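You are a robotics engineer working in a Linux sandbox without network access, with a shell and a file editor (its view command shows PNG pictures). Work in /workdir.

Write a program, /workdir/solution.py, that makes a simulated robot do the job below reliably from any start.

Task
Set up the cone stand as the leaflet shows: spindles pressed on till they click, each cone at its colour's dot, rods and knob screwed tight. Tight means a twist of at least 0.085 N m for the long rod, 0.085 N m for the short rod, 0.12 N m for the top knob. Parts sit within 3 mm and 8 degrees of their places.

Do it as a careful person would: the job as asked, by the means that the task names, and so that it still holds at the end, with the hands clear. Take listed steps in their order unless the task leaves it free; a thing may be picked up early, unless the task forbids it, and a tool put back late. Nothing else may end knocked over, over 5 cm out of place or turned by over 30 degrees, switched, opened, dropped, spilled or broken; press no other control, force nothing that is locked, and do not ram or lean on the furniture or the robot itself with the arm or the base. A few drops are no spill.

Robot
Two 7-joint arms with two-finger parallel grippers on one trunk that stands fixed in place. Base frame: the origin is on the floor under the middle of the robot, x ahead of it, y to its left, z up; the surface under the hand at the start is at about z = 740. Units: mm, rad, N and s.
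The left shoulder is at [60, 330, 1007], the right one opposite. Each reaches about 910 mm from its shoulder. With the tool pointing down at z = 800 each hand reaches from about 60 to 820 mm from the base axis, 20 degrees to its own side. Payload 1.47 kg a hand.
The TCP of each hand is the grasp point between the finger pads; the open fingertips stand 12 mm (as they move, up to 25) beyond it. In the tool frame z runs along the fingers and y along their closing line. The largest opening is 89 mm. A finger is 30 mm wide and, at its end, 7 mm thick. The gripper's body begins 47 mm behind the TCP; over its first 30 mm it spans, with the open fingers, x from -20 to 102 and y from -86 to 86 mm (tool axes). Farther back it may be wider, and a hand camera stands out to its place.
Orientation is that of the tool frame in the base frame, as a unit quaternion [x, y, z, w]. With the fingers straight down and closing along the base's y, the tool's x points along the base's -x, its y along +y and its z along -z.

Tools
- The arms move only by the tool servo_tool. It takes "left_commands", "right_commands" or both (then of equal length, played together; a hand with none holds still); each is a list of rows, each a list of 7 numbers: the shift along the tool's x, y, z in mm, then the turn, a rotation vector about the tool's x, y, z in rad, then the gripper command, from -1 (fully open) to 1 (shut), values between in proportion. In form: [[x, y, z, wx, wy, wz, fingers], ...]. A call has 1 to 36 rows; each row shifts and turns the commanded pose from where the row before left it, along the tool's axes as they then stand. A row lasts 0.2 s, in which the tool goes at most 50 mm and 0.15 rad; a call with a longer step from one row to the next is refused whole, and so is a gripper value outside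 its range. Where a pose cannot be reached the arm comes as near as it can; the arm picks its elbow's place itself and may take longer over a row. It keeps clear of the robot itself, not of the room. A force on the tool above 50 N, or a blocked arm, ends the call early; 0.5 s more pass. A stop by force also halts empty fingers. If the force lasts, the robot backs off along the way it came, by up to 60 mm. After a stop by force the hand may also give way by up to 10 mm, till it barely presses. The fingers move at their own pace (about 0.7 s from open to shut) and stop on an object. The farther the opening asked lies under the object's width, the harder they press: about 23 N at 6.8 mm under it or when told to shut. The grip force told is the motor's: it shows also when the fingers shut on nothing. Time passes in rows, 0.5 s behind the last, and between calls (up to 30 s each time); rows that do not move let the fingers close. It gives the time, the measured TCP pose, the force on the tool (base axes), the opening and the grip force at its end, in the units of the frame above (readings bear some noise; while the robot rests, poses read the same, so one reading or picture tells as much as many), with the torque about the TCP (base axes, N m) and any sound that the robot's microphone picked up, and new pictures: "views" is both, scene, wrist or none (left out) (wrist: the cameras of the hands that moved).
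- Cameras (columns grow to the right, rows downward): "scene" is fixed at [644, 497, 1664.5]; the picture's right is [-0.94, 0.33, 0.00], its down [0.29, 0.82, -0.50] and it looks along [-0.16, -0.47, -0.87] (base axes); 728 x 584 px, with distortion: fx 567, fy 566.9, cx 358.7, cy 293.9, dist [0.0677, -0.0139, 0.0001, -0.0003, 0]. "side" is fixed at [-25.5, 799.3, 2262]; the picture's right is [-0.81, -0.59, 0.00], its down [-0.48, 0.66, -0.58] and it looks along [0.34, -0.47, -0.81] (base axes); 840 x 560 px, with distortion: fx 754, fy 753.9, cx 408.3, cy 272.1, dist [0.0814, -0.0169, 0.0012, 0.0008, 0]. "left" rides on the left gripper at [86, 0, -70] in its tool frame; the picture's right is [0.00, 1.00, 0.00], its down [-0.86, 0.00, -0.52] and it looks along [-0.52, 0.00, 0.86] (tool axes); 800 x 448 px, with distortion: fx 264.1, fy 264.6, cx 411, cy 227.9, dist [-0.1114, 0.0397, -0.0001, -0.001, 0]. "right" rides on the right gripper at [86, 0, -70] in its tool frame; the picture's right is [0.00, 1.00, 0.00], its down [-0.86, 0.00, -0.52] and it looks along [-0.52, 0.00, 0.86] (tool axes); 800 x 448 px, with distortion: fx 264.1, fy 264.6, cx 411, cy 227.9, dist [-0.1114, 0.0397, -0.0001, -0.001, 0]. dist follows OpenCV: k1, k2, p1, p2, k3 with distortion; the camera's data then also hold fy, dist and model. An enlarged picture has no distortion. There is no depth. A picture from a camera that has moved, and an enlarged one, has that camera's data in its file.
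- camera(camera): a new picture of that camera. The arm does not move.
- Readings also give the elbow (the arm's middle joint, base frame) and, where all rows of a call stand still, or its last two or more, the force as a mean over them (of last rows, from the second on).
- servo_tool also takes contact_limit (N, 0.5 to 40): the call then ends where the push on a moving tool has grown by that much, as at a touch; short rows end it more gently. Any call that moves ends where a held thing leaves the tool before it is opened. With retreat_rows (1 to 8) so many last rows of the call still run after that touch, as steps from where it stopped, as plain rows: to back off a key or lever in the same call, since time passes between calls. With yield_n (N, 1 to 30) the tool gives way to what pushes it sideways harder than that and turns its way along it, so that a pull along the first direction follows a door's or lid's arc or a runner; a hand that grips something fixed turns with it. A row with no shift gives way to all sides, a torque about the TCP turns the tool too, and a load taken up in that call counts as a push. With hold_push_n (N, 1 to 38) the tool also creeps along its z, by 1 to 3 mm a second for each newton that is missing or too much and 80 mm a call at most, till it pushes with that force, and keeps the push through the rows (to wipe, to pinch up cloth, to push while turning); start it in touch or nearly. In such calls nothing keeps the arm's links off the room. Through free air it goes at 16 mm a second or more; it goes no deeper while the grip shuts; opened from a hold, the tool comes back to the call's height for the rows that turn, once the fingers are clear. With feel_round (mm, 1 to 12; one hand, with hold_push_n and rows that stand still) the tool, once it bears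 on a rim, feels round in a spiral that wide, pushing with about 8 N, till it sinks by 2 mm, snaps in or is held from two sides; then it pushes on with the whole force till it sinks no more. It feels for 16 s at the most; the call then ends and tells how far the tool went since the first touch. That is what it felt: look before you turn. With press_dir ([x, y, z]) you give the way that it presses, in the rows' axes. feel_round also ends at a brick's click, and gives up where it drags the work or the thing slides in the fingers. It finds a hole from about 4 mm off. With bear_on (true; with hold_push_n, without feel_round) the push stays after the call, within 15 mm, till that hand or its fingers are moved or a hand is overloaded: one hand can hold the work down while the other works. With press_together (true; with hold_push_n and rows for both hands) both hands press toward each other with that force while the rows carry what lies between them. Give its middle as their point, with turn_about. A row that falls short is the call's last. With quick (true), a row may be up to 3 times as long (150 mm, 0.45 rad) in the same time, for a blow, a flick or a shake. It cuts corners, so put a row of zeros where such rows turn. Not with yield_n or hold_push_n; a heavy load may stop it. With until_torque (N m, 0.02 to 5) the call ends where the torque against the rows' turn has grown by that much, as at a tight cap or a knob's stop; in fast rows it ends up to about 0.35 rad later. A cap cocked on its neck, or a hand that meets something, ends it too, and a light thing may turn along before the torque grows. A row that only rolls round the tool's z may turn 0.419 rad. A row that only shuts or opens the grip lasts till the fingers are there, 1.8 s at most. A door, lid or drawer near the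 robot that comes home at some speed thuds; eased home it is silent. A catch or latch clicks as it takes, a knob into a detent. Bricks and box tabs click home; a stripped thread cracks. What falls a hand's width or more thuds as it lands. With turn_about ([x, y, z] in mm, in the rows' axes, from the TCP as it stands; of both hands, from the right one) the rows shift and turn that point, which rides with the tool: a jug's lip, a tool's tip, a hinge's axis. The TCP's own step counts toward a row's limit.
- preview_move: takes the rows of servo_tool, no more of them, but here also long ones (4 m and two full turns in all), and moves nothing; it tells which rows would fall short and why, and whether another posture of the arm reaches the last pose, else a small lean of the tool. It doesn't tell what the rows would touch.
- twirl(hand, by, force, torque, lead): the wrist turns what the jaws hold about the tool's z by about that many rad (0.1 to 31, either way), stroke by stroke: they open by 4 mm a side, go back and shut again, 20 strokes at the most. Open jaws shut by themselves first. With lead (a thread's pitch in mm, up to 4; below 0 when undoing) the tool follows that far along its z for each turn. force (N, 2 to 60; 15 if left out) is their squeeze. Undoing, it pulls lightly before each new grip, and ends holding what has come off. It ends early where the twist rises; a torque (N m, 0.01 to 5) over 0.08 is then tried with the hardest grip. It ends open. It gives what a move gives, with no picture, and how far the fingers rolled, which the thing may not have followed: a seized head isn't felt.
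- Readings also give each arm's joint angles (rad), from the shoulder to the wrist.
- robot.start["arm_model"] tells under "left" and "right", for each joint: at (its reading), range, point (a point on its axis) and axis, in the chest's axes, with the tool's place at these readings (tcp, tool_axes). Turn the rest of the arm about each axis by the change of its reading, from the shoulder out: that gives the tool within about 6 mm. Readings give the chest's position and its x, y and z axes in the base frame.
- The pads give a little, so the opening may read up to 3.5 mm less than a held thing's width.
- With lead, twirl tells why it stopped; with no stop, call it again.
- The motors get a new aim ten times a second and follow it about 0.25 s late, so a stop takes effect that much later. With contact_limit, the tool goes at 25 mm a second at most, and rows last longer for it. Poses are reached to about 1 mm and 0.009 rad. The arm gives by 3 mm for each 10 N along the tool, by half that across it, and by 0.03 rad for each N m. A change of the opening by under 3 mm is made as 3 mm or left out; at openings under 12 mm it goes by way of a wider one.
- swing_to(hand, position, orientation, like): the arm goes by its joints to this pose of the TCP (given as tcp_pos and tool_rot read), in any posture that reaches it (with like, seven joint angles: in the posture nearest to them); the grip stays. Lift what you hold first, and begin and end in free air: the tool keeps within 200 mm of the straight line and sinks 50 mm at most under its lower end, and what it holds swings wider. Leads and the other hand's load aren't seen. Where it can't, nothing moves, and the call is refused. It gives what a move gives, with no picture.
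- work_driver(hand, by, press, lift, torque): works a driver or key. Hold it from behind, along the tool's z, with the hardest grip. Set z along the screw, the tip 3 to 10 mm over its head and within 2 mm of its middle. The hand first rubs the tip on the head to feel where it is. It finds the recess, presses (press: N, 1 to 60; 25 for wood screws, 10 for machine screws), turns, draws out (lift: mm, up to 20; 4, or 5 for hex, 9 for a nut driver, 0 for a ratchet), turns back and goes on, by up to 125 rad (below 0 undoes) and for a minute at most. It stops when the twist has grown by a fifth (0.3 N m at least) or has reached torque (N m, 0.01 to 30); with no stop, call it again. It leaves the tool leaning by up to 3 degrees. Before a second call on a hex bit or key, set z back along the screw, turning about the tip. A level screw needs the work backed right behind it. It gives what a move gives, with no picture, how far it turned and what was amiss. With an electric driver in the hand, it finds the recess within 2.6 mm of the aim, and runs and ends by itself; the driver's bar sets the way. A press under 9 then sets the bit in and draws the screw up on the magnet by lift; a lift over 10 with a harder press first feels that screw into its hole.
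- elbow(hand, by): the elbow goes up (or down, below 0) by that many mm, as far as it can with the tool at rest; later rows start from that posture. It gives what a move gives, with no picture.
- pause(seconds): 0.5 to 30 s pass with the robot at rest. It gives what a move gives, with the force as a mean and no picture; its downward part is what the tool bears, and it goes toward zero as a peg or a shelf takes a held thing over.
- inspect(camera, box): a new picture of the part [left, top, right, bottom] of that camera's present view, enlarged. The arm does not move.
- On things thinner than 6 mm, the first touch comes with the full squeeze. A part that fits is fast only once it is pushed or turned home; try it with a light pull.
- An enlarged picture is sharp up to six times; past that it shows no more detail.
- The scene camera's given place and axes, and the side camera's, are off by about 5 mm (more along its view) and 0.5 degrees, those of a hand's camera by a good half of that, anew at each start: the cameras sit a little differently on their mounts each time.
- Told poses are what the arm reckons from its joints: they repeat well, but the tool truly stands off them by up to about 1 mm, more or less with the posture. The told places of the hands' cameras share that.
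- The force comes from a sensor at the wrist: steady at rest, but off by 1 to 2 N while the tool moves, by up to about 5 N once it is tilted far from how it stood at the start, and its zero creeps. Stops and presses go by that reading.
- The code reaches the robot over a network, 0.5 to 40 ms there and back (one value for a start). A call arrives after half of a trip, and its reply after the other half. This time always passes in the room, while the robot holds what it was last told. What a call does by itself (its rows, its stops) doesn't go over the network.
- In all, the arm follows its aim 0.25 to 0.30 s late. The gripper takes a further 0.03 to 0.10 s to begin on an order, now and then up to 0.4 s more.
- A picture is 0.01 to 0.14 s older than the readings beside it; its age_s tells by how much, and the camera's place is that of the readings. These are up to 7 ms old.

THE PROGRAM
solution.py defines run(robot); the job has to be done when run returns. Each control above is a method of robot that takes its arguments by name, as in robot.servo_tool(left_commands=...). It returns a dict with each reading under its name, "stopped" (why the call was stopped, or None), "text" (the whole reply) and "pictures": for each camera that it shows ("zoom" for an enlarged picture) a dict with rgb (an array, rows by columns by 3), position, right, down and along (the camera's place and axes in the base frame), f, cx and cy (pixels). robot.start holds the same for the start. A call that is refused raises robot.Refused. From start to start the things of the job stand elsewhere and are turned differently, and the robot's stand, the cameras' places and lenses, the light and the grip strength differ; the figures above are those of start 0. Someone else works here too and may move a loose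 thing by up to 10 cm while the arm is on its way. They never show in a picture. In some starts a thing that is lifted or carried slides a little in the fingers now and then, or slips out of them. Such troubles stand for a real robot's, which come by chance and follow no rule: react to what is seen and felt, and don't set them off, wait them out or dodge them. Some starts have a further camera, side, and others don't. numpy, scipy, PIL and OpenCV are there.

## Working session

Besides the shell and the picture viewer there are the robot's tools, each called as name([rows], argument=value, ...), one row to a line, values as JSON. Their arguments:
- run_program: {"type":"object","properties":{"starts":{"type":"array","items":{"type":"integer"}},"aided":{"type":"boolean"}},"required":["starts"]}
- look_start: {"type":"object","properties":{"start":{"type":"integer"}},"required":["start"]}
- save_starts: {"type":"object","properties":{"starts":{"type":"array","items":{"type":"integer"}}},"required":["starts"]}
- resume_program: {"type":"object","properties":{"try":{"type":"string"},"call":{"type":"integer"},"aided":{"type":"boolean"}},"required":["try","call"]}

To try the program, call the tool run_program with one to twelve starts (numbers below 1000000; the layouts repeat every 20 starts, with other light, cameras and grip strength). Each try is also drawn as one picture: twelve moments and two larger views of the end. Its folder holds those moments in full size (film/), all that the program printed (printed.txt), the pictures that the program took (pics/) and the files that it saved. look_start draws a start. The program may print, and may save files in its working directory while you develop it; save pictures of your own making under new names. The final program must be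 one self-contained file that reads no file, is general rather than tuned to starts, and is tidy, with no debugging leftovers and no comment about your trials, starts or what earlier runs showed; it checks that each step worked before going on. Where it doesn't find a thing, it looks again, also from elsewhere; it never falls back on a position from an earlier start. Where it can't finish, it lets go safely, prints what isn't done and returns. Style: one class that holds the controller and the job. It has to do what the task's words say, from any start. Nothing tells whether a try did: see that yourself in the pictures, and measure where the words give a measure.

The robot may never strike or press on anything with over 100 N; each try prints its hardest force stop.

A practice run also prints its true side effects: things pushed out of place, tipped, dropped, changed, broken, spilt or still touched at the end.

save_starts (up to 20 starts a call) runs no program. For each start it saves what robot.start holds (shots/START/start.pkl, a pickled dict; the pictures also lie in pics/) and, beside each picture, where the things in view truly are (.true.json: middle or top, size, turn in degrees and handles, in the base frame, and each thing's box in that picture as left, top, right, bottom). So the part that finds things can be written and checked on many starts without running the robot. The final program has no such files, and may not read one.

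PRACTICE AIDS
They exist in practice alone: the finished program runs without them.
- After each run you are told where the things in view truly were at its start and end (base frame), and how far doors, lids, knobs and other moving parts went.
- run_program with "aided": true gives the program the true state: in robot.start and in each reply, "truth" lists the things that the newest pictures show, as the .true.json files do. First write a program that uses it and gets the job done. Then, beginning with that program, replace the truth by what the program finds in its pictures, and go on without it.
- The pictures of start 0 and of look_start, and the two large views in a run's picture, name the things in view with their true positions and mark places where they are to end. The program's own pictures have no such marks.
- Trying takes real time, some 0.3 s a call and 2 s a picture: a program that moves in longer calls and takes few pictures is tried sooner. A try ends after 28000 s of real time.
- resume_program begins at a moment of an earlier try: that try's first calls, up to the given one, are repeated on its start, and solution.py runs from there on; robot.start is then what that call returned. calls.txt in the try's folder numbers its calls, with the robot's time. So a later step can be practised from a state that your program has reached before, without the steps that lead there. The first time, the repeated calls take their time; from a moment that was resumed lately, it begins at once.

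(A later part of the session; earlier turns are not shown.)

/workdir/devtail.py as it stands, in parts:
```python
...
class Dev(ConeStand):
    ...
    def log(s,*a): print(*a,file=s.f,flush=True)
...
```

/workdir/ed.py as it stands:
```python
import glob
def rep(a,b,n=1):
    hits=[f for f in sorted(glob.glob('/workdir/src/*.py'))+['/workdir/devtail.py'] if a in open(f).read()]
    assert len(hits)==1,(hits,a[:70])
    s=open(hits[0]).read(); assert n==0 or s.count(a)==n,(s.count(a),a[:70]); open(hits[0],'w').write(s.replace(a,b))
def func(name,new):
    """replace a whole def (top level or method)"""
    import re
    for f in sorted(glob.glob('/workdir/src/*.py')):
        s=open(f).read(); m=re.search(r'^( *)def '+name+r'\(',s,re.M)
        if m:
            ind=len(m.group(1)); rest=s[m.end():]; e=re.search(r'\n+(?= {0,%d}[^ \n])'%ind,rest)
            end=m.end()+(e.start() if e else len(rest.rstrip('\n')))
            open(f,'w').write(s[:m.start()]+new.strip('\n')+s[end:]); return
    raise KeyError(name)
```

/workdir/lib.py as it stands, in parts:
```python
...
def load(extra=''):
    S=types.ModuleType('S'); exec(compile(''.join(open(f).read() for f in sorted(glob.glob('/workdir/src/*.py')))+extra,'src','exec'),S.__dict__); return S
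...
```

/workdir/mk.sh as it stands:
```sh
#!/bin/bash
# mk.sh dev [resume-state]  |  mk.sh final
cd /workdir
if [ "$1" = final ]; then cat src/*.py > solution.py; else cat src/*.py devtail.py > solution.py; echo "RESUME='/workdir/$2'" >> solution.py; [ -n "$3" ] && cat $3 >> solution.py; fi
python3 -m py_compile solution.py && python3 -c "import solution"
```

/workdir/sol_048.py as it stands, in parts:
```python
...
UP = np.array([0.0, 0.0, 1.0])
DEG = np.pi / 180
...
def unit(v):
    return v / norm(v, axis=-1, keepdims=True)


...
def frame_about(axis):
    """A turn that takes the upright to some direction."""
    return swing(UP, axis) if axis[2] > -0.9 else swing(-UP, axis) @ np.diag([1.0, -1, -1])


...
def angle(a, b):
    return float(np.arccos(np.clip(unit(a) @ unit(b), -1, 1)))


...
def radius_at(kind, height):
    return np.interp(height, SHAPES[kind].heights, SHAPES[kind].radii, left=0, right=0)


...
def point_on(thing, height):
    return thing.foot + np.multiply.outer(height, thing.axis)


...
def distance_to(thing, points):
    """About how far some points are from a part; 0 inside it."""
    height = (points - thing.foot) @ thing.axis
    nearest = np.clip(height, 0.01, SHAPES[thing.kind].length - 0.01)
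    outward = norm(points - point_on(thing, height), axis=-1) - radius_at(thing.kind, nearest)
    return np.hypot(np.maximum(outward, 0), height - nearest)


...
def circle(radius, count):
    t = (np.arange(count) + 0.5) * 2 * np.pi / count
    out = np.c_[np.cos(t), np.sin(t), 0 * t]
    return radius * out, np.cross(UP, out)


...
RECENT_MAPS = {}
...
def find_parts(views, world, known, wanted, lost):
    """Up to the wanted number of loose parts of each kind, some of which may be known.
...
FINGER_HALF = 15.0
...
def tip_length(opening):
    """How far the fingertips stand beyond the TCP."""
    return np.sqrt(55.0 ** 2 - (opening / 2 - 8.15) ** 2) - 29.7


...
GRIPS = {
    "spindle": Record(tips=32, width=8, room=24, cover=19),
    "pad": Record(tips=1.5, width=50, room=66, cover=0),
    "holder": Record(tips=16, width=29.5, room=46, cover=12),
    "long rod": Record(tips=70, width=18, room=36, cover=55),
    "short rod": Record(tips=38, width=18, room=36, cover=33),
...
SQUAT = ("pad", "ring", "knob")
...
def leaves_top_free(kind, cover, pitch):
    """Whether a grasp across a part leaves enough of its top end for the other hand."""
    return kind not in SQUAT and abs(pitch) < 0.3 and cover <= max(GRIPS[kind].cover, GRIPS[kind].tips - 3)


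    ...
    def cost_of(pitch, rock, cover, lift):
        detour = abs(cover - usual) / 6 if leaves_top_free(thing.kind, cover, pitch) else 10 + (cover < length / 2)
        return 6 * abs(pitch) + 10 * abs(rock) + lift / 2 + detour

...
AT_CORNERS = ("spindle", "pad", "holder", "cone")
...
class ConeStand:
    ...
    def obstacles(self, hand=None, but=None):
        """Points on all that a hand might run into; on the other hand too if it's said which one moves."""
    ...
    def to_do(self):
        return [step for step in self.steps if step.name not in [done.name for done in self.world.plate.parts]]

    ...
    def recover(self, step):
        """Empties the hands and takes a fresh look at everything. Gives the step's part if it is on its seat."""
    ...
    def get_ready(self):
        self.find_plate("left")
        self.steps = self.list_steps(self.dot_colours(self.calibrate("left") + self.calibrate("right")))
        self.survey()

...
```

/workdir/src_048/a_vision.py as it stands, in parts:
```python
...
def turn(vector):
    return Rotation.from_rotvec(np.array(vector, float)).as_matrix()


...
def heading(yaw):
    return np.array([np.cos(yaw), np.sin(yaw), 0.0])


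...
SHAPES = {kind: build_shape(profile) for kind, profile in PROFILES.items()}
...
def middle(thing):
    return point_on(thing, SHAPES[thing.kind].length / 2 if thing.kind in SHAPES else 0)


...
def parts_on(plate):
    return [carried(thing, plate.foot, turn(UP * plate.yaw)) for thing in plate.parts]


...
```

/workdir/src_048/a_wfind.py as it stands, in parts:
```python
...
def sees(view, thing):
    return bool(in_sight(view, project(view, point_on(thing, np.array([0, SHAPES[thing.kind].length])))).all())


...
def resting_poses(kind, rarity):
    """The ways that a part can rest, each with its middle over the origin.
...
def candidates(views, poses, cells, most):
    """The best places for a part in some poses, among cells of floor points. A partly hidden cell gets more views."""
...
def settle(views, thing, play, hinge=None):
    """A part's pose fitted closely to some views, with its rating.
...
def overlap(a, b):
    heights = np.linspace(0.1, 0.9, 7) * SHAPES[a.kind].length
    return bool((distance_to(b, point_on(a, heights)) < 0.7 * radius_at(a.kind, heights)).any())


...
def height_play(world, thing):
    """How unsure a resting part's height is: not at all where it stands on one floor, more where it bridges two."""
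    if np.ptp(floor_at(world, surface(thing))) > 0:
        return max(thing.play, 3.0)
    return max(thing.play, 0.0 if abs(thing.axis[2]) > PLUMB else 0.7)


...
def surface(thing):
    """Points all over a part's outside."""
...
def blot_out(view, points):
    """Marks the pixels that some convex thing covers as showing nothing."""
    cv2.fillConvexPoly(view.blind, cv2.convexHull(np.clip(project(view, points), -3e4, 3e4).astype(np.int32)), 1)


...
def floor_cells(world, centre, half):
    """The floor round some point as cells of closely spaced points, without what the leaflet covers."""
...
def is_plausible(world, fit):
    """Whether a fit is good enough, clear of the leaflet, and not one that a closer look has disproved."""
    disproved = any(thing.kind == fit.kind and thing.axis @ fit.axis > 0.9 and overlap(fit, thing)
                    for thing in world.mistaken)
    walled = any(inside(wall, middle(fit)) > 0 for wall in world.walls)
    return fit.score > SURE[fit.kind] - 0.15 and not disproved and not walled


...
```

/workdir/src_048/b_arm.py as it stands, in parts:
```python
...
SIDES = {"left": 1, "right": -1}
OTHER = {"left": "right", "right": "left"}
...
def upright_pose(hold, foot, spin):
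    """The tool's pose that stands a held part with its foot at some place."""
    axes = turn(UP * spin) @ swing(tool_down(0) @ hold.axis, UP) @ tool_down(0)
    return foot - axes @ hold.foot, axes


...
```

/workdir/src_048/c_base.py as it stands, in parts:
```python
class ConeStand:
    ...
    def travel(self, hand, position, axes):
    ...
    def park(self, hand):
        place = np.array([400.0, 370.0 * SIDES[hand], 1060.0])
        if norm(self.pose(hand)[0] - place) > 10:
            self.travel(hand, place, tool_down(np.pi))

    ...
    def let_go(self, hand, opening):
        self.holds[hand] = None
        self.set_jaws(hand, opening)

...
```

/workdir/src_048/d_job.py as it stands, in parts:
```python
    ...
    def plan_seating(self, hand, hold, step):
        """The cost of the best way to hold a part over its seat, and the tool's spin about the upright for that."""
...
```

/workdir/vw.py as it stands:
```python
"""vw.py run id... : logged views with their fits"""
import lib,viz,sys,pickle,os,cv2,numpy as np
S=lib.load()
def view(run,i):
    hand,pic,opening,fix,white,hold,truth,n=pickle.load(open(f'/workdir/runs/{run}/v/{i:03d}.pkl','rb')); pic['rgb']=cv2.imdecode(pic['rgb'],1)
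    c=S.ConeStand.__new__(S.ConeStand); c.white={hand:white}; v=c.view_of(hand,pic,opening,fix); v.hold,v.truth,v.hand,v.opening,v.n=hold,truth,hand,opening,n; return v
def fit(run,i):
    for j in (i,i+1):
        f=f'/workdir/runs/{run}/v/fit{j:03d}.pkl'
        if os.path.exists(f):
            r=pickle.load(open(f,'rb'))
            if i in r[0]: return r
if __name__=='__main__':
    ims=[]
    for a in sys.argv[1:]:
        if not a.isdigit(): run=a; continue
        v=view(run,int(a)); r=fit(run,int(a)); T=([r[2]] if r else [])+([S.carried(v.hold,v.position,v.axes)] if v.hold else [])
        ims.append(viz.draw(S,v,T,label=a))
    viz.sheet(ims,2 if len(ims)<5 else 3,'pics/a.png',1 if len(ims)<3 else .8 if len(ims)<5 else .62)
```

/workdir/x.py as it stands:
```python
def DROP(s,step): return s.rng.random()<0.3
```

View /workdir/pics/a.png

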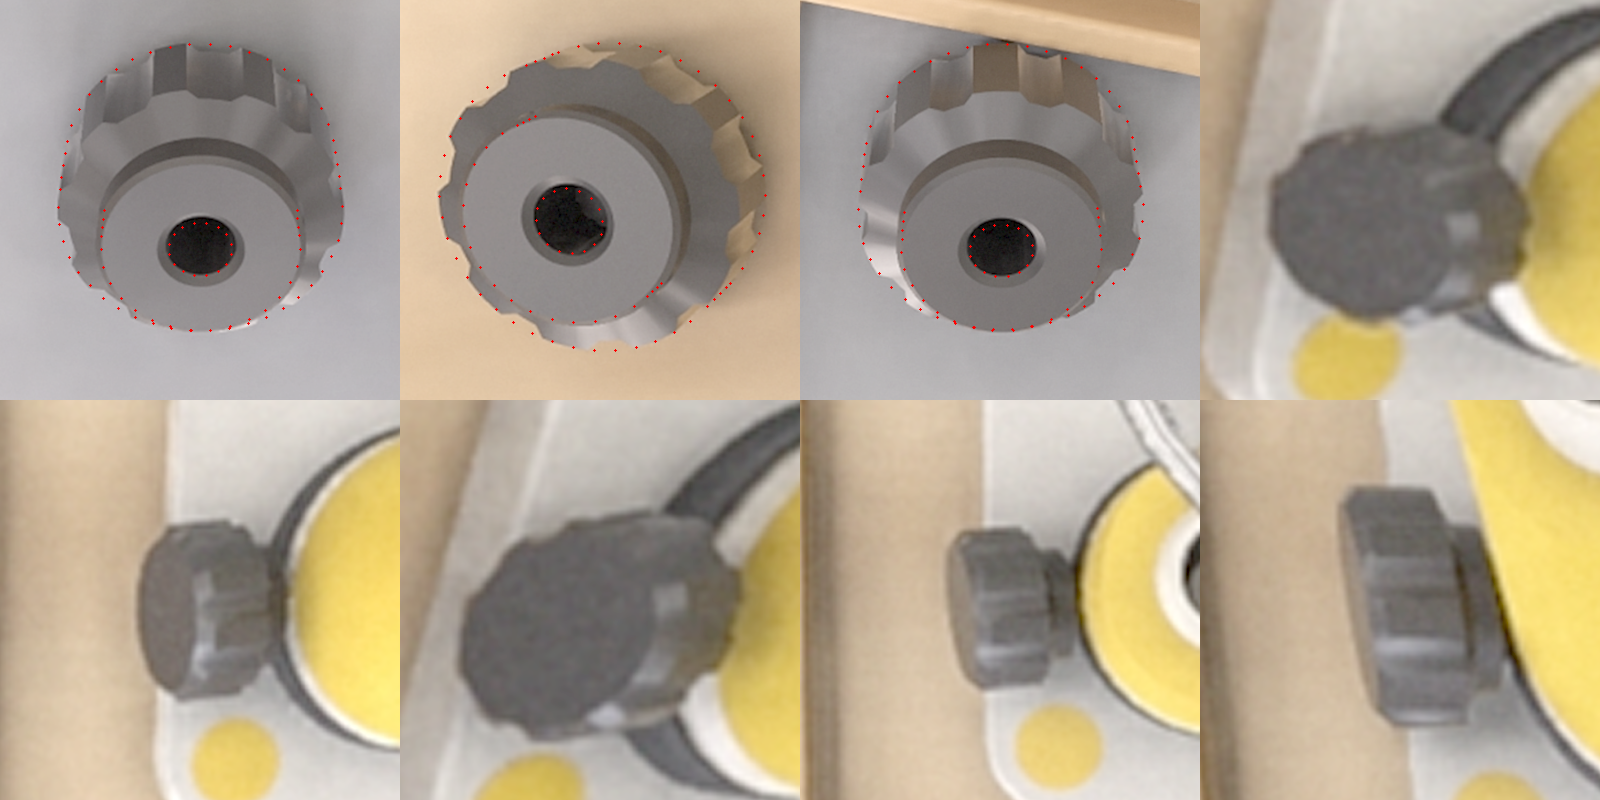

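```bash
cd /workdir && python3 - <<'EOF'
from ed import rep
rep('''    "knob": [(3, 5, 0), (3, 0, 1), (9.5, 0, 0), (9.5, 6.2, 0), (14, 6.2, 0), (14, 15.8, 0), (12.1, 18, 1), (0, 18, 0)],''',
'''    "knob": [(3, 5, 0), (3, 0, 1), (9.3, 0, 0), (10, 0.7, 0), (10, 4, 0), (14, 6.2, 0), (14, 15.8, 0), (12.1, 18, 1),
             (0, 18, 0)],''')
rep('"knob": (0, 20)}','"knob": (0, 18, 36)}')
EOF
cat > t34.py <<'EOF'
"""t34.py run n : repeats the survey that followed snapshot n"""
import vw,numpy as np,sys,pickle,re,time
S=vw.S; np.set_printoptions(precision=1,suppress=True)
def survey_views(run,n):
    d=pickle.load(open(f'runs/{run}/st/{n}.pkl','rb')); w=d['world']; k=d['views']+4
    views=[vw.view(run,i) for i in range(k,k+26)]
    for v in views:
        for t in S.parts_on(w.plate):
            if S.SHAPES[t.kind].length>60: S.blot_out(v,S.surface(t))
    return w,views
if __name__=='__main__':
    w,views=survey_views(sys.argv[1],int(sys.argv[2])); t0=time.time()
    cells=S.floor_cells(w,w.plate.foot,600)
    for rar in range(3):
        for g in S.candidates(views,S.resting_poses('knob',rar),cells,9):
            f=S.settle(views,g,S.height_play(w,g))
            if f.score>0.35: print(rar,S.middle(g),round(g.score,2),'->',S.middle(f),f.axis.round(2).tolist(),round(f.score,2),sum(S.sees(v,f) for v in views),S.is_plausible(w,f),[t.name for t in S.parts_on(w.plate) if S.overlap(f,t) or S.overlap(t,f)])
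    print(time.time()-t0)
EOF
grep -E "recover|survey" runs/050_start9/log.txt | tail -2; cat lib.py | head; OMP_NUM_THREADS=1 python3 t34.py 050_start9 $(grep recover runs/050_start9/log.txt | tail -1 | cut -d' ' -f3)
```

```text
===== recover 1015
===== survey 1036
import types,pickle,numpy as np,glob
np.set_printoptions(precision=2,suppress=True,linewidth=200)
def load(extra=''):
    S=types.ModuleType('S'); exec(compile(''.join(open(f).read() for f in sorted(glob.glob('/workdir/src/*.py')))+extra,'src','exec'),S.__dict__); return S
def views(S,run,fix=None):
    c=S.ConeStand.__new__(S.ConeStand)
    if fix is None:
        X,D=pickle.load(open('/workdir/cal1.pkl','rb')); fix={h:X[h]*[1,1,1,.01,.01,.01] for h in X}
    c.fix=fix
    return [c.view_of(*e) for e in pickle.load(open(f'/workdir/runs/{run}/log.pkl','rb'))]
0 [455.6  97.9 762.7] 0.64 -> [453.3  96.2 761.3] [-0.06, -0.04, 1.0] 0.48 8 False ['pad for the yellow corner', 'cone for the yellow corner']
1 [680.6 166.9 752.8] 0.77 -> [679.3 163.5 753.1] [0.95, 0.03, 0.31] 0.37 7 False []
1 [662.6 160.9 752.8] 0.73 -> [662.2 158.5 753.5] [0.95, 0.04, 0.32] 0.36 9 False []
1 [599.6 580.9 752.5] 0.7 -> [600.8 581.7 752.5] [-0.27, 0.81, 0.51] 0.4 3 False []
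1 [428.6  85.9 767.6] 0.69 -> [425.7  84.7 761.4] [0.99, -0.12, -0.1] 0.37 9 False ['pad for the yellow corner', 'cone for the yellow corner']
1 [455.6 100.9 767.7] 0.69 -> [454.6  97.9 766.8] [-0.1, 0.95, 0.28] 0.64 5 True ['pad for the yellow corner', 'cone for the yellow corner']
1 [626.6 559.9 753. ] 0.68 -> [629.8 562.  753.1] [-0.43, 0.84, 0.33] 0.36 3 False []
2 [677.6 166.9 753. ] 0.82 -> [676.3 160.6 760.2] [0.97, 0.01, 0.26] 0.43 7 False []
2 [677.6 160.9 754.2] 0.82 -> [675.9 160.1 762.9] [-0.95, -0.11, -0.3] 0.42 7 False []
2 [662.6 157.9 754.2] 0.79 -> [666.5 161.8 748. ] [-0.96, -0.03, -0.26] 0.35 9 False []
2 [665.6 211.9 762.6] 0.74 -> [666.9 211.2 766.2] [0.92, 0.38, 0.08] 0.37 8 False []
2 [668.6  73.9 754.2] 0.73 -> [666.4  72.4 758.5] [-0.98, 0.08, -0.21] 0.36 8 False []
2 [ 686.6 -109.1  754.3] 0.73 -> [ 681.7 -116.   762.5] [-0.96, -0.02, -0.26] 0.54 7 False []
2 [ 674.6 -100.1  753. ] 0.72 -> [673.2 -97.2 753.2] [0.94, -0.02, 0.34] 0.35 10 False []
98.34944295883179
```

```bash
cd /workdir && sed -n 22,62p src/b_arm.py; sed -n 99,160p src/b_arm.py
```

```text
def tool_down(yaw, lean=0.0):
    """Fingers down, the camera looking toward `yaw`; a lean swings the fingers that way too."""
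    return turn(UP * yaw) @ turn([0, -lean, 0]) @ np.diag([-1.0, 1, -1])


def tip_length(opening):
    """How far the fingertips stand beyond the TCP."""
    return np.sqrt(55.0 ** 2 - (opening / 2 - 8.15) ** 2) - 29.7


def neutral_frame(hand, position, z):
    """The tool's axes with the last joint about in the middle of its range."""
    out = unit((position - 150 * z - shoulder(hand)) * [1, 1, 0]) + 0.4 * UP
    x = unit(out - (out @ z) * z)
    return np.c_[x, np.cross(z, x), z]


def roll_of(hand, position, axes):
    """About how far the last joint is from its middle; the arm's own side has more room."""
    x = neutral_frame(hand, position, axes[:, 2]).T @ axes[:, 0]
    bias = SIDES[hand] * 15 * DEG
    return wrapped(bearing(x) - bias) + bias


def spare_reach(hand, position, axes):
    z = axes[:, 2]
    span = position - WRIST_LENGTH * z - shoulder(hand)
    return UPPER_ARM + FOREARM - np.hypot(span @ z, norm(span - (span @ z) * z) - WRIST_OFFSET)


def posture(hand, position, axes):
    """The joint angles that reach a pose with the elbow up."""
    side, z = SIDES[hand], axes[:, 2]
    frame = neutral_frame(hand, position, z)
    crank = frame[:, 0]
    for _ in range(3):
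        wrist = position - WRIST_LENGTH * z - WRIST_OFFSET * crank - shoulder(hand)
        span, out = norm(wrist), unit(wrist * [1, 1, 0])
        at_shoulder, at_wrist = (np.arccos(min(1, max(-1, (a ** 2 + span ** 2 - b ** 2) / (2 * a * span))))
                                 for a, b in ((UPPER_ARM, FOREARM), (FOREARM, UPPER_ARM)))
def clearance(position, axes, opening, hold, cloud):
    """How near (up to 30 mm) the gripper, and any part in it, comes to the points of a cloud."""
    boxes = gripper_boxes(opening)
    if hold is None:
        cloud = cloud[cloud[:, 2] > position[2] + (box_corners(boxes) @ axes[2]).min() - 1]
    local = (cloud - position) @ axes
    local = local[(abs(local - [20, 0, -45]) < [150, 125, 240]).all(axis=1)]
    gaps = np.maximum(np.maximum(boxes[:, 0] - local[:, None], local[:, None] - boxes[:, 1]), 0)
    room = np.sqrt((gaps ** 2).sum(axis=2).min(initial=900))
    if hold is not None:
        room = min(room, distance_to(hold, local).min(initial=30))
        if hold.kind == "ring":
            height = (local - hold.foot) @ hold.axis
            outward = norm(local - point_on(hold, height), axis=1) - RING_RADIUS - RING_WIRE
            room = min(room, np.hypot(np.maximum(outward, 0), height).min(initial=30))
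    return float(room)


def strain(hand, position, axes):
    """How awkward a pose is for an arm; infinite where it won't do."""
    spare, roll = spare_reach(hand, position, axes), abs(roll_of(hand, position, axes))
    inward = apart(position - WRIST_LENGTH * axes[:, 2], shoulder(hand))
    if spare < 4 or roll > 2.65 or inward < 150 or SIDES[hand] * position[1] < -240:
        return np.inf
    joints = posture(hand, position, axes)
    if wrist_locks(joints) or abs(joints[6]) > 2.8:
        return np.inf
    return max(0, 30 - spare) / 10 + 0.15 * roll ** 2 + max(0, 280 - inward) / 40 + 6 * max(0, 0.55 - joints[5])


def squeeze(room):
    """The cost of passing an obstacle that closely."""
    return max(0, 14 - room) / 4 + CRAMPED * (room < 2.5)


def stop_pose(hand, stop):
    """A stop on a route is a position, the fingers' direction and the wrist's roll."""
    position, z, roll = stop
    return position, neutral_frame(hand, position, z) @ turn(UP * roll)


def stops_along(route, step):
    """Stops at most `step` apart along a route's straight legs; a radian counts as 110 mm."""
    stops = []
    for (a, a_z, a_roll), (b, b_z, b_roll) in zip(route, route[1:]):
        tilt = turn_vector(swing(a_z, b_z))
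        count = int(np.ceil(max(norm(b - a), 110 * (abs(b_roll - a_roll) + norm(tilt))) / step - 0.005))
        stops += [(a + w * (b - a), turn(w * tilt) @ a_z, a_roll + w * (b_roll - a_roll))
                  for w in np.arange(1, count + 1) / max(count, 1)]
    return stops


def raised(hand, stop, height):
    """A stop lifted to some height, and drawn in toward the shoulder as far as the arm's reach demands."""
    position = np.r_[stop[0][:2], max(height, stop[0][2])]
    inward = unit((shoulder(hand) - position) * [1, 1, 0])
    for _ in range(40):
        if position[2] == stop[0][2] or spare_reach(hand, *stop_pose(hand, (position, *stop[1:]))) > 6:
            break
        position = position + 8 * inward
    return (position, *stop[1:])
```

```bash
cd /workdir && python3 - <<'EOF'
from ed import rep
rep('''def overlap(a, b):
    heights = np.linspace(0.1, 0.9, 7) * SHAPES[a.kind].length
    return bool((distance_to(b, point_on(a, heights)) < 0.7 * radius_at(a.kind, heights)).any())
''','''def overlap(a, b):
    """Whether the core of one part reaches into another."""
    heights = np.linspace(0.15, 0.85, 7)[:, None] * SHAPES[a.kind].length
    outward = np.vstack([np.zeros(3), circle(0.65, 12)[0] @ frame_about(a.axis).T])
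    core = point_on(a, heights) + radius_at(a.kind, heights)[..., None] * outward
    return bool((distance_to(b, core) < 0.5).any())
''')
rep('"knob": Record(tips=2.5, width=28, room=46, cover=6),','"knob": Record(tips=2.5, width=28, room=46, cover=10),')
rep('''    cover, width = GRIPS[thing.kind].cover, 2 * radius_at(thing.kind, 1.0)
    axes = frame_about(-thing.axis)''','''    cover = GRIPS[thing.kind].cover
    width = 2 * radius_at(thing.kind, np.linspace(1, cover, 9)).max()
    axes = frame_about(-thing.axis)''')
rep('''    def cost_of(pitch, rock, cover, lift):
        detour = abs(cover - usual) / 6 if leaves_top_free(thing.kind, cover, pitch) else 10 + (cover < length / 2)
        return 6 * abs(pitch) + 10 * abs(rock) + lift / 2 + detour

    return [(cost_of(pitch, rock, cover, lift),
''','''    def cost_of(way, pitch, rock, cover, lift):
        by_its_end = cover < max(length / 2, FINGER_HALF)
        detour = abs(cover - usual) / 6 if leaves_top_free(thing.kind, cover, pitch) else 10 + by_its_end
        stays_lying = thing.kind == "knob" and (way < 0 or np.arcsin(thing.axis[2]) - pitch < 0.4)
        return 6 * abs(pitch) + 10 * abs(rock) + lift / 2 + detour + 5 * stays_lying

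    return [(cost_of(way, pitch, rock, cover, lift),
''')
rep('''    `up` is its upright when put down; a squat part that lay is tilted then, so that it tips onto its foot.''',
'''    `up` is its upright when put down; a squat part that lay is tilted then, camera side up, so that it tips over.''')
rep('''        up = unit(np.array([np.copysign(0.85, axis[0]), 0, -1]))''','''        up = unit(np.array([1.0, 0, -1]))''')
rep('''        cloud, tips = self.obstacles(), hold.covered + 3''','''        cloud, tips = self.obstacles(), hold.covered + (1.5 if hold.kind in SQUAT else 3)''')
rep('''        """Whether a part is held so that it can be fitted; a part for the middle has to be straight in the hand."""
        hold = self.holds[hand]
        held_well = angle(hold.axis, -UP) < (35 if step.kind in AT_CORNERS else 4) * DEG
''','''        """Whether a part is held so that it can be fitted; one for the middle has to be straight and well in."""
        hold = self.holds[hand]
        tilt, jut = angle(hold.axis, -UP), hold.foot[2] - tip_length(hold.width) - GRIPS[step.kind].tips
        held_well = tilt < 35 * DEG if step.kind in AT_CORNERS else tilt < 4 * DEG and jut < 6
''')
rep('''        """Goes through the steps; after a mishap it looks afresh and tries the step again."""
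        mishaps = 0
        for _ in range(70):
            try:
                if not self.steps:
                    self.get_ready()
                else:
                    step = self.to_do()[0]
                    self.fit(step, self.recover(step) if mishaps else None)
                mishaps = 0
            except (Mishap, self.robot.Refused, ValueError) as mishap:
                print(f"Trouble: {mishap}.")
                mishaps += 1
            if mishaps == 7 or (self.steps and not self.to_do()):
                break
''','''        """Goes through the steps; after a mishap it looks afresh and tries the step again."""
        mishaps, unsure = [], False
        for _ in range(70):
            step = self.to_do()[0] if self.steps else None
            try:
                if step is None:
                    self.get_ready()
                else:
                    self.fit(step, self.recover(step) if unsure else None)
                unsure = False
            except (Mishap, self.robot.Refused, ValueError) as mishap:
                print(f"Trouble: {mishap}.")
                mishaps.append(step)
                unsure = True
            if sum(other is step for other in mishaps) == 8 or (self.steps and not self.to_do()):
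                break
''')
EOF
cat > t35.py <<'EOF'
"""compares the old and the new finder on logged surveys"""
import vw,numpy as np,sys,pickle,re,glob
import sol_048 as O
S=vw.S; np.set_printoptions(precision=1,suppress=True)
for run in sys.argv[1:]:
    st=sorted(glob.glob(f'runs/{run}/st/*.pkl'),key=lambda f:int(f.split('/')[-1][:-4]))
    d=pickle.load(open(st[0],'rb')); w=d['world']; old=w.loose
    views=[vw.view(run,i) for i in range(14,d['views']+1)]
    wanted={k:sum(s.kind==k for s in d['steps']) for k in S.SURE}
    new=S.find_parts(views,w,[],wanted,None)
    diff=[(t.kind,t.foot,round(t.score,2)) for t in new if not any(o.kind==t.kind and np.linalg.norm(o.foot-t.foot)<1.5 for o in old)]
    print(run,len(old),len(new),diff,'knob',[round(t.score,2) for t in old+new if t.kind=='knob'],flush=True)
EOF
(OMP_NUM_THREADS=1 python3 t35.py 050_start6 050_start9 050_start11 050_start12 047_start3 047_start8 047_start17 > o0.txt 2>&1 &) ; OMP_NUM_THREADS=1 python3 t35.py 045_start26 045_start36 045_start4 045_start59 034_start35 039_start58 > o1.txt 2>&1; sleep 30; cat o0.txt o1.txt
```

```text
050_start6 20 20 [('spindle', array([607.2, 105.5, 754.3]), 0.65), ('long rod', array([733.9, 541.4, 748.1]), 0.53)] knob [0.81, 0.81]
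050_start9 20 20 [('spindle', array([614.1, 205.8, 746.7]), 0.61)] knob [0.8, 0.8]
050_start11 20 20 [('spindle', array([585. , 135.2, 746.8]), 0.51)] knob [0.86, 0.83]
050_start12 20 20 [] knob [0.78, 0.78]
047_start3 20 20 [('long rod', array([542.3, -68.7, 753.5]), 0.43)] knob [0.79, 0.66]
047_start8 20 20 [] knob [0.72, 0.72]
047_start17 20 19 [] knob [0.77, 0.77]
045_start26 20 20 [('long rod', array([ 368.1, -378.4,  740.9]), 0.5)] knob [0.83, 0.83]
045_start36 20 20 [] knob [0.81, 0.81]
045_start4 20 20 [('spindle', array([609.4, 228. , 749.4]), 0.66), ('spindle', array([476.8, 240.2, 754. ]), 0.53), ('long rod', array([ 279.1, -280.6,  749.9]), 0.48)] knob [0.82, 0.82]
045_start59 20 19 [('spindle', array([536.1,  91.3, 754.2]), 0.63)] knob [0.77, 0.77]
034_start35 20 20 [('cone', array([ 630.7, -217.6,  745.6]), 0.77), ('spindle', array([602.4, 149.2, 745.6]), 0.43)] knob [0.82, 0.82]
039_start58 20 20 [] knob [0.77, 0.76]
```

```bash
cd /workdir && cat > t35.py <<'EOF'
"""compares the old and the new finder on logged surveys"""
import vw,numpy as np,sys,pickle,re,glob
import sol_048 as O
S=vw.S; np.set_printoptions(precision=1,suppress=True)
for run in sys.argv[1:]:
    st=sorted(glob.glob(f'runs/{run}/st/*.pkl'),key=lambda f:int(f.split('/')[-1][:-4]))
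    d=pickle.load(open(st[0],'rb')); w=d['world']; logged=w.loose
    views=[vw.view(run,i) for i in range(14,d['views']+1)]
    wanted={k:sum(s.kind==k for s in d['steps']) for k in S.SURE}
    new=S.find_parts(views,w,[],wanted,None); S.RECENT_MAPS.clear()
    old=O.find_parts(views,w,[],wanted,None); O.RECENT_MAPS.clear()
    D=lambda A,B:[(t.kind,t.foot.round().tolist(),round(t.score,2)) for t in A if not any(o.kind==t.kind and np.linalg.norm(o.foot-t.foot)<1.5 for o in B)]
    print(run,len(views),len(logged),len(old),len(new),'new',D(new,old),'old',D(old,new),'logged',D(logged,old),flush=True)
EOF
(OMP_NUM_THREADS=1 python3 t35.py 050_start6 050_start9 047_start3 > o0.txt 2>&1 &) ; OMP_NUM_THREADS=1 python3 t35.py 047_start17 045_start26 045_start4 > o1.txt 2>&1; sleep 20; cat o0.txt o1.txt
```

```text
050_start6 28 20 20 20 new [] old [] logged [('long rod', [496.0, -203.0, 746.0], 0.68), ('spindle', [607.0, 104.0, 756.0], 0.68)]
050_start9 28 20 20 20 new [] old [] logged [('spindle', [612.0, 206.0, 750.0], 0.63)]
047_start17 28 20 19 19 new [] old [] logged [('spindle', [685.0, 185.0, 746.0], 0.5)]
045_start26 28 20 20 20 new [] old [] logged [('long rod', [494.0, -202.0, 746.0], 0.67)]
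045_start4 28 20 20 20 new [] old [] logged [('long rod', [426.0, 142.0, 751.0], 0.63), ('spindle', [611.0, 228.0, 749.0], 0.65), ('spindle', [479.0, 239.0, 755.0], 0.63)]
```

```bash
cd /workdir && cat > x7.py <<'EOF'

class Forced(Exception): pass
DROPS=3
_ss=Dev.sight_seat
def ss(s,hand,step):
    if step.kind=='knob' and s.__dict__.setdefault('drops',0)<DROPS:
        s.drops+=1
        c=s.world.plate.foot; way=heading(SIDES[hand]*s.rng.uniform(100,115)*DEG)
        spot=c+s.rng.uniform(260,300)*way+UP*s.rng.uniform(90,150)
        cost,spin=s.plan_seating(hand,s.holds[hand],step)
        p,A=upright_pose(s.holds[hand],spot,spin); A=turn(s.rng.uniform(0.15,0.4)*heading(s.rng.uniform(0,7)))@A
        s.park(OTHER[hand]); s.travel(hand,p,A)
        s.let_go(hand,40); s.log('  DROP at',spot-c); s.dropat=spot
        raise Forced
    return _ss(s,hand,step)
Dev.sight_seat=ss
_fit=Dev.fit
def fit(s,step,resting):
    while True:
        try: return _fit(s,step,resting)
        except Forced:
            resting=s.recover(step)
            k=[t for t in s.world.loose if t.kind=='knob']
            s.log('  LANDED',[(middle(t)-s.dropat)[:2] for t in k],[round(float(t.axis[2]),1) for t in k])
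            if not k: raise Stop
Dev.fit=fit
EOF
grep -E "===== recover" runs/050_start12/log.txt | head -4; ls runs/050_start12/st | sort -n | tail -22 | tr '\n' ' '; ./mk.sh dev "050_start12:1473" x7.py; sed -n 1473p runs/050_start12/calls.txt
```

```text
===== recover 496
===== recover 1159
===== recover 1321
===== recover 1473
952.pkl 981.pkl 1015.pkl 1056.pkl 1102.pkl 1143.pkl 1159.pkl 1305.pkl 1321.pkl 1464.pkl 1473.pkl 1620.pkl 1631.pkl 1776.pkl 1788.pkl 1934.pkl 1945.pkl 2091.pkl 2103.pkl 2249.pkl 2260.pkl 2408.pkl 1473 1918.2 s servo_tool
```

resume_program(try="050_start12", call=1473)

```text
start 12: the program ran to its end; ended at 3233 s after 1111 calls; force stops 0; side effects: none; picture: runs/051_start12/film.png
truly, at the start (base frame, mm): cone stand base middle [659.0, -87.0, 752.0], turned -93.0 degrees; cone pad middle [494.0, 309.0, 750.0], turned -88.0 degrees; cone holder middle [574.0, 312.0, 763.0], turned -88.0 degrees; yellow thread cone middle [797.0, -404.0, 787.0], turned 168.0 degrees; cone pad middle [497.0, 231.0, 750.0], turned -88.0 degrees; cone holder middle [743.0, 264.0, 757.0], turned 70.0 degrees; red thread cone middle [629.0, -251.0, 793.0], turned 36.0 degrees; cone pad middle [499.0, 153.0, 750.0], turned -88.0 degrees; cone holder middle [568.0, 264.0, 763.0], turned 95.0 degrees; green thread cone middle [656.0, -497.0, 793.0], turned -92.0 degrees; cone pad middle [501.0, 75.0, 750.0], turned -88.0 degrees; cone holder middle [604.0, 88.0, 763.0], turned 46.0 degrees; blue thread cone middle [728.0, -313.0, 787.0], turned 133.0 degrees; thread guide ring middle [513.0, -445.0, 755.0], turned -92.0 degrees; cone spindle middle [644.0, 314.0, 775.0], turned -88.0 degrees; cone spindle middle [741.0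, 178.0, 746.0], turned -19.0 degrees
truly, at the end (base frame, mm): cone stand base middle [659.0, -86.0, 752.0], turned -93.0 degrees; cone pad middle [612.0, -34.0, 758.0], turned -107.0 degrees; cone holder middle [612.0, -35.0, 783.0], turned -111.0 degrees; yellow thread cone middle [612.0, -35.0, 810.0], turned -162.0 degrees; cone pad middle [710.0, -40.0, 758.0], turned -68.0 degrees; cone holder middle [710.0, -39.0, 783.0], turned 47.0 degrees; red thread cone middle [607.0, -132.0, 810.0], turned 36.0 degrees; cone pad middle [705.0, -137.0, 758.0], turned -68.0 degrees; cone holder middle [608.0, -133.0, 783.0], turned -5.0 degrees; green thread cone middle [710.0, -39.0, 810.0], turned -172.0 degrees; cone pad middle [608.0, -132.0, 758.0], turned -158.0 degrees; cone holder middle [706.0, -138.0, 783.0], turned 27.0 degrees; blue thread cone middle [705.0, -138.0, 810.0], turned -127.0 degrees; thread guide ring middle [659.0, -86.0, 920.0], turned -92.0 degrees; cone spindle middle [710.0, -40.0, 783.0], turned -102.0 degrees; cone spindle middle [705.0, -138.0, 783.0], turned 97.0 degrees
Trouble: resumed.
Trouble: the fingers missed the knob.
Trouble: the fingers missed the knob.
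Trouble: the fingers missed the knob.
Trouble: the fingers missed the knob.
Trouble: the fingers missed the knob.
Trouble: the fingers missed the knob.
Trouble: the fingers missed the knob.
Not done: knob.
calls 2584 views 426 real 843
```

```bash
cd /workdir; grep -E "plan |MISHAP|DROP|LANDED|put_down|set_aside|    knob|settle" runs/051_start12/log.txt | sed -E "s/'//g; s/floor: //; s/, narrow: 0.0//" | cut -c1-170 | head -12; n=$(grep -m1 "fingers missed" runs/051_start12/log.txt | cut -d' ' -f3); W=130 ./lg 051_start12 $((n-8)) $n
```

```text
!!!!! MISHAP 1473 resumed
  settle knob [218, 219] play 1.5 d [ 1.2 -0.3  0.1] axis [-0.08, 0.13, 0.99] score 0.19 
    knob  [ 687.2 -248.6  765.4] [0.03, -0.03, -1.0] 0.70 
  plan right left [ 687.2 -248.6  765.4] [0.03, -0.03, -1.0] cost 41.0 {spin: 3.32, lean: 0.0} lean 0 
  settle knob [246] play 0.0 d [ 0.1  0.1 -0. ] axis [0.03, -0.03, -1.0] score 0.78 
!!!!! MISHAP 1631 the fingers missed the knob
  settle knob [248, 249] play 1.5 d [ 2.8 -0.8 -1.4] axis [-0.15, 0.1, 0.98] score 0.20 
    knob  [ 687.4 -248.7  764.2] [0.0, -0.0, -1.0] 0.73 
  plan right left [ 687.4 -248.7  764.2] [0.0, -0.0, -1.0] cost 41.0 {spin: 3.32, lean: 0.0} lean 0 
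  settle knob [276] play 0.0 d [-0.3 -0.2  0. ] axis [0.0, -0.0, -1.0] score 0.82 
!!!!! MISHAP 1789 the fingers missed the knob
  settle knob [278, 279] play 1.5 d [ 3.5  0.2 -1.4] axis [-0.17, -0.11, 0.98] score 0.20 
1625 servo r [685.7,-245.8,828.1] F [0.7,0.4,0.6] Tz 0.03 o 45.6 j 0.0 t 2096
1626 servo r [685.9,-246.5,828.0] F [0.8,0.1,0.4] Tz 0.02 o 45.6 j -0.01 t 2097
1627 servo r [684.5,-246.9,828.0] F [1.1,0.3,0.7] Tz 0.01 o 45.6 j -0.002 t 2097
1628 servo r [686.4,-248.4,779.1] F [0.9,-0.1,0.8] Tz 0.02 o 45.6 j 0.0 t 2100 cont=5
1629 servo r [686.6,-248.3,780.2] F [1.2,0.4,1.4] Tz 0.0 o 24.0 j 0.0 t 2101
1630 servo r [686.1,-248.4,779.7] F [0.7,0.1,0.5] Tz 0.01 o 46.0 j 0.0 t 2102
1631 servo r [684.2,-246.6,827.4] F [0.9,0.1,0.5] Tz 0.02 o 46.0 j 0.0 t 2103
!!!!! MISHAP 1631 the fingers missed the knob
===== recover 1631
```

```bash
cd /workdir && ls && diff <(cat src_048/*.py) <(cat src/*.py) | head -300
```

```text
__pycache__
cal.py
cal1.pkl
chk.py
dev.py
devtail.py
e.py
e1.py
e2.py
e3.py
e4.py
ed.py
end.py
fails1.pkl
fails2.pkl
fake.py
fine.py
last.py
lg
lib.py
meas.py
meas_more.py
mk.sh
mont.py
o0.txt
o1.txt
pics
press.py
probe.py
runs
seq.py
shapefit.py
shots
slips.py
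sol_028.py
sol_035.py
sol_036.py
sol_046.py
sol_048.py
solution.py
src
src_019
src_025
src_028
src_034
src_035
src_036
src_046
src_048
start0
t0.py
t1.py
t10.py
t11.py
t12.py
t13.py
t14.py
t15.py
t16.py
t17.py
t18.py
t19.py
t2.py
t20.py
t21.py
t22.py
t23.py
t24.py
t25.py
t26.py
t27.py
t28.py
t29.py
t3.py
t30.py
t31.py
t32.py
t33.py
t34.py
t35.py
t4.py
t5.py
t6.py
t7.py
t8.py
t9.py
top.py
viz.py
vw.py
w77.pkl
x.py
x0.py
x1.py
x2.py
x3.py
x4.py
x5.py
x6.py
x7.py
yaw.py
50c50,51
<     "knob": [(3, 5, 0), (3, 0, 1), (9.5, 0, 0), (9.5, 6.2, 0), (14, 6.2, 0), (14, 15.8, 0), (12.1, 18, 1), (0, 18, 0)],
---
>     "knob": [(3, 5, 0), (3, 0, 1), (9.3, 0, 0), (10, 0.7, 0), (10, 4, 0), (14, 6.2, 0), (14, 15.8, 0), (12.1, 18, 1),
>              (0, 18, 0)],
54c55
<                 "knob": (0, 20)}
---
>                 "knob": (0, 18, 36)}
690,691c691,695
<     heights = np.linspace(0.1, 0.9, 7) * SHAPES[a.kind].length
<     return bool((distance_to(b, point_on(a, heights)) < 0.7 * radius_at(a.kind, heights)).any())
---
>     """Whether the core of one part reaches into another."""
>     heights = np.linspace(0.15, 0.85, 7)[:, None] * SHAPES[a.kind].length
>     outward = np.vstack([np.zeros(3), circle(0.65, 12)[0] @ frame_about(a.axis).T])
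>     core = point_on(a, heights) + radius_at(a.kind, heights)[..., None] * outward
>     return bool((distance_to(b, core) < 0.5).any())
987c991
<     "knob": Record(tips=2.5, width=28, room=46, cover=6),
---
>     "knob": Record(tips=2.5, width=28, room=46, cover=10),
1013c1017,1018
<     cover, width = GRIPS[thing.kind].cover, 2 * radius_at(thing.kind, 1.0)
---
>     cover = GRIPS[thing.kind].cover
>     width = 2 * radius_at(thing.kind, np.linspace(1, cover, 9)).max()
1056,1058c1061,1065
<     def cost_of(pitch, rock, cover, lift):
<         detour = abs(cover - usual) / 6 if leaves_top_free(thing.kind, cover, pitch) else 10 + (cover < length / 2)
<         return 6 * abs(pitch) + 10 * abs(rock) + lift / 2 + detour
---
>     def cost_of(way, pitch, rock, cover, lift):
>         by_its_end = cover < max(length / 2, FINGER_HALF)
>         detour = abs(cover - usual) / 6 if leaves_top_free(thing.kind, cover, pitch) else 10 + by_its_end
>         stays_lying = thing.kind == "knob" and (way < 0 or np.arcsin(thing.axis[2]) - pitch < 0.4)
>         return 6 * abs(pitch) + 10 * abs(rock) + lift / 2 + detour + 5 * stays_lying
1060c1067
<     return [(cost_of(pitch, rock, cover, lift),
---
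>     return [(cost_of(way, pitch, rock, cover, lift),
1080c1087
<     `up` is its upright when put down; a squat part that lay is tilted then, so that it tips onto its foot.
---
>     `up` is its upright when put down; a squat part that lay is tilted then, camera side up, so that it tips over.
1086c1093
<         up = unit(np.array([np.copysign(0.85, axis[0]), 0, -1]))
---
>         up = unit(np.array([1.0, 0, -1]))
1548c1555
<         """Whether a part is held so that it can be fitted; a part for the middle has to be straight in the hand."""
---
>         """Whether a part is held so that it can be fitted; one for the middle has to be straight and well in."""
1550c1557,1558
<         held_well = angle(hold.axis, -UP) < (35 if step.kind in AT_CORNERS else 4) * DEG
---
>         tilt, jut = angle(hold.axis, -UP), hold.foot[2] - tip_length(hold.width) - GRIPS[step.kind].tips
>         held_well = tilt < 35 * DEG if step.kind in AT_CORNERS else tilt < 4 * DEG and jut < 6
1556c1564
<         cloud, tips = self.obstacles(), hold.covered + 3
---
>         cloud, tips = self.obstacles(), hold.covered + (1.5 if hold.kind in SQUAT else 3)
1964c1972
<         mishaps = 0
---
>         mishaps, unsure = [], False
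1965a1974
>             step = self.to_do()[0] if self.steps else None
1967c1976
<                 if not self.steps:
---
>                 if step is None:
1970,1972c1979,1980
<                     step = self.to_do()[0]
<                     self.fit(step, self.recover(step) if mishaps else None)
<                 mishaps = 0
---
>                     self.fit(step, self.recover(step) if unsure else None)
>                 unsure = False
1975,1976c1983,1985
<                 mishaps += 1
<             if mishaps == 7 or (self.steps and not self.to_do()):
---
>                 mishaps.append(step)
>                 unsure = True
>             if sum(other is step for other in mishaps) == 8 or (self.steps and not self.to_do()):
```

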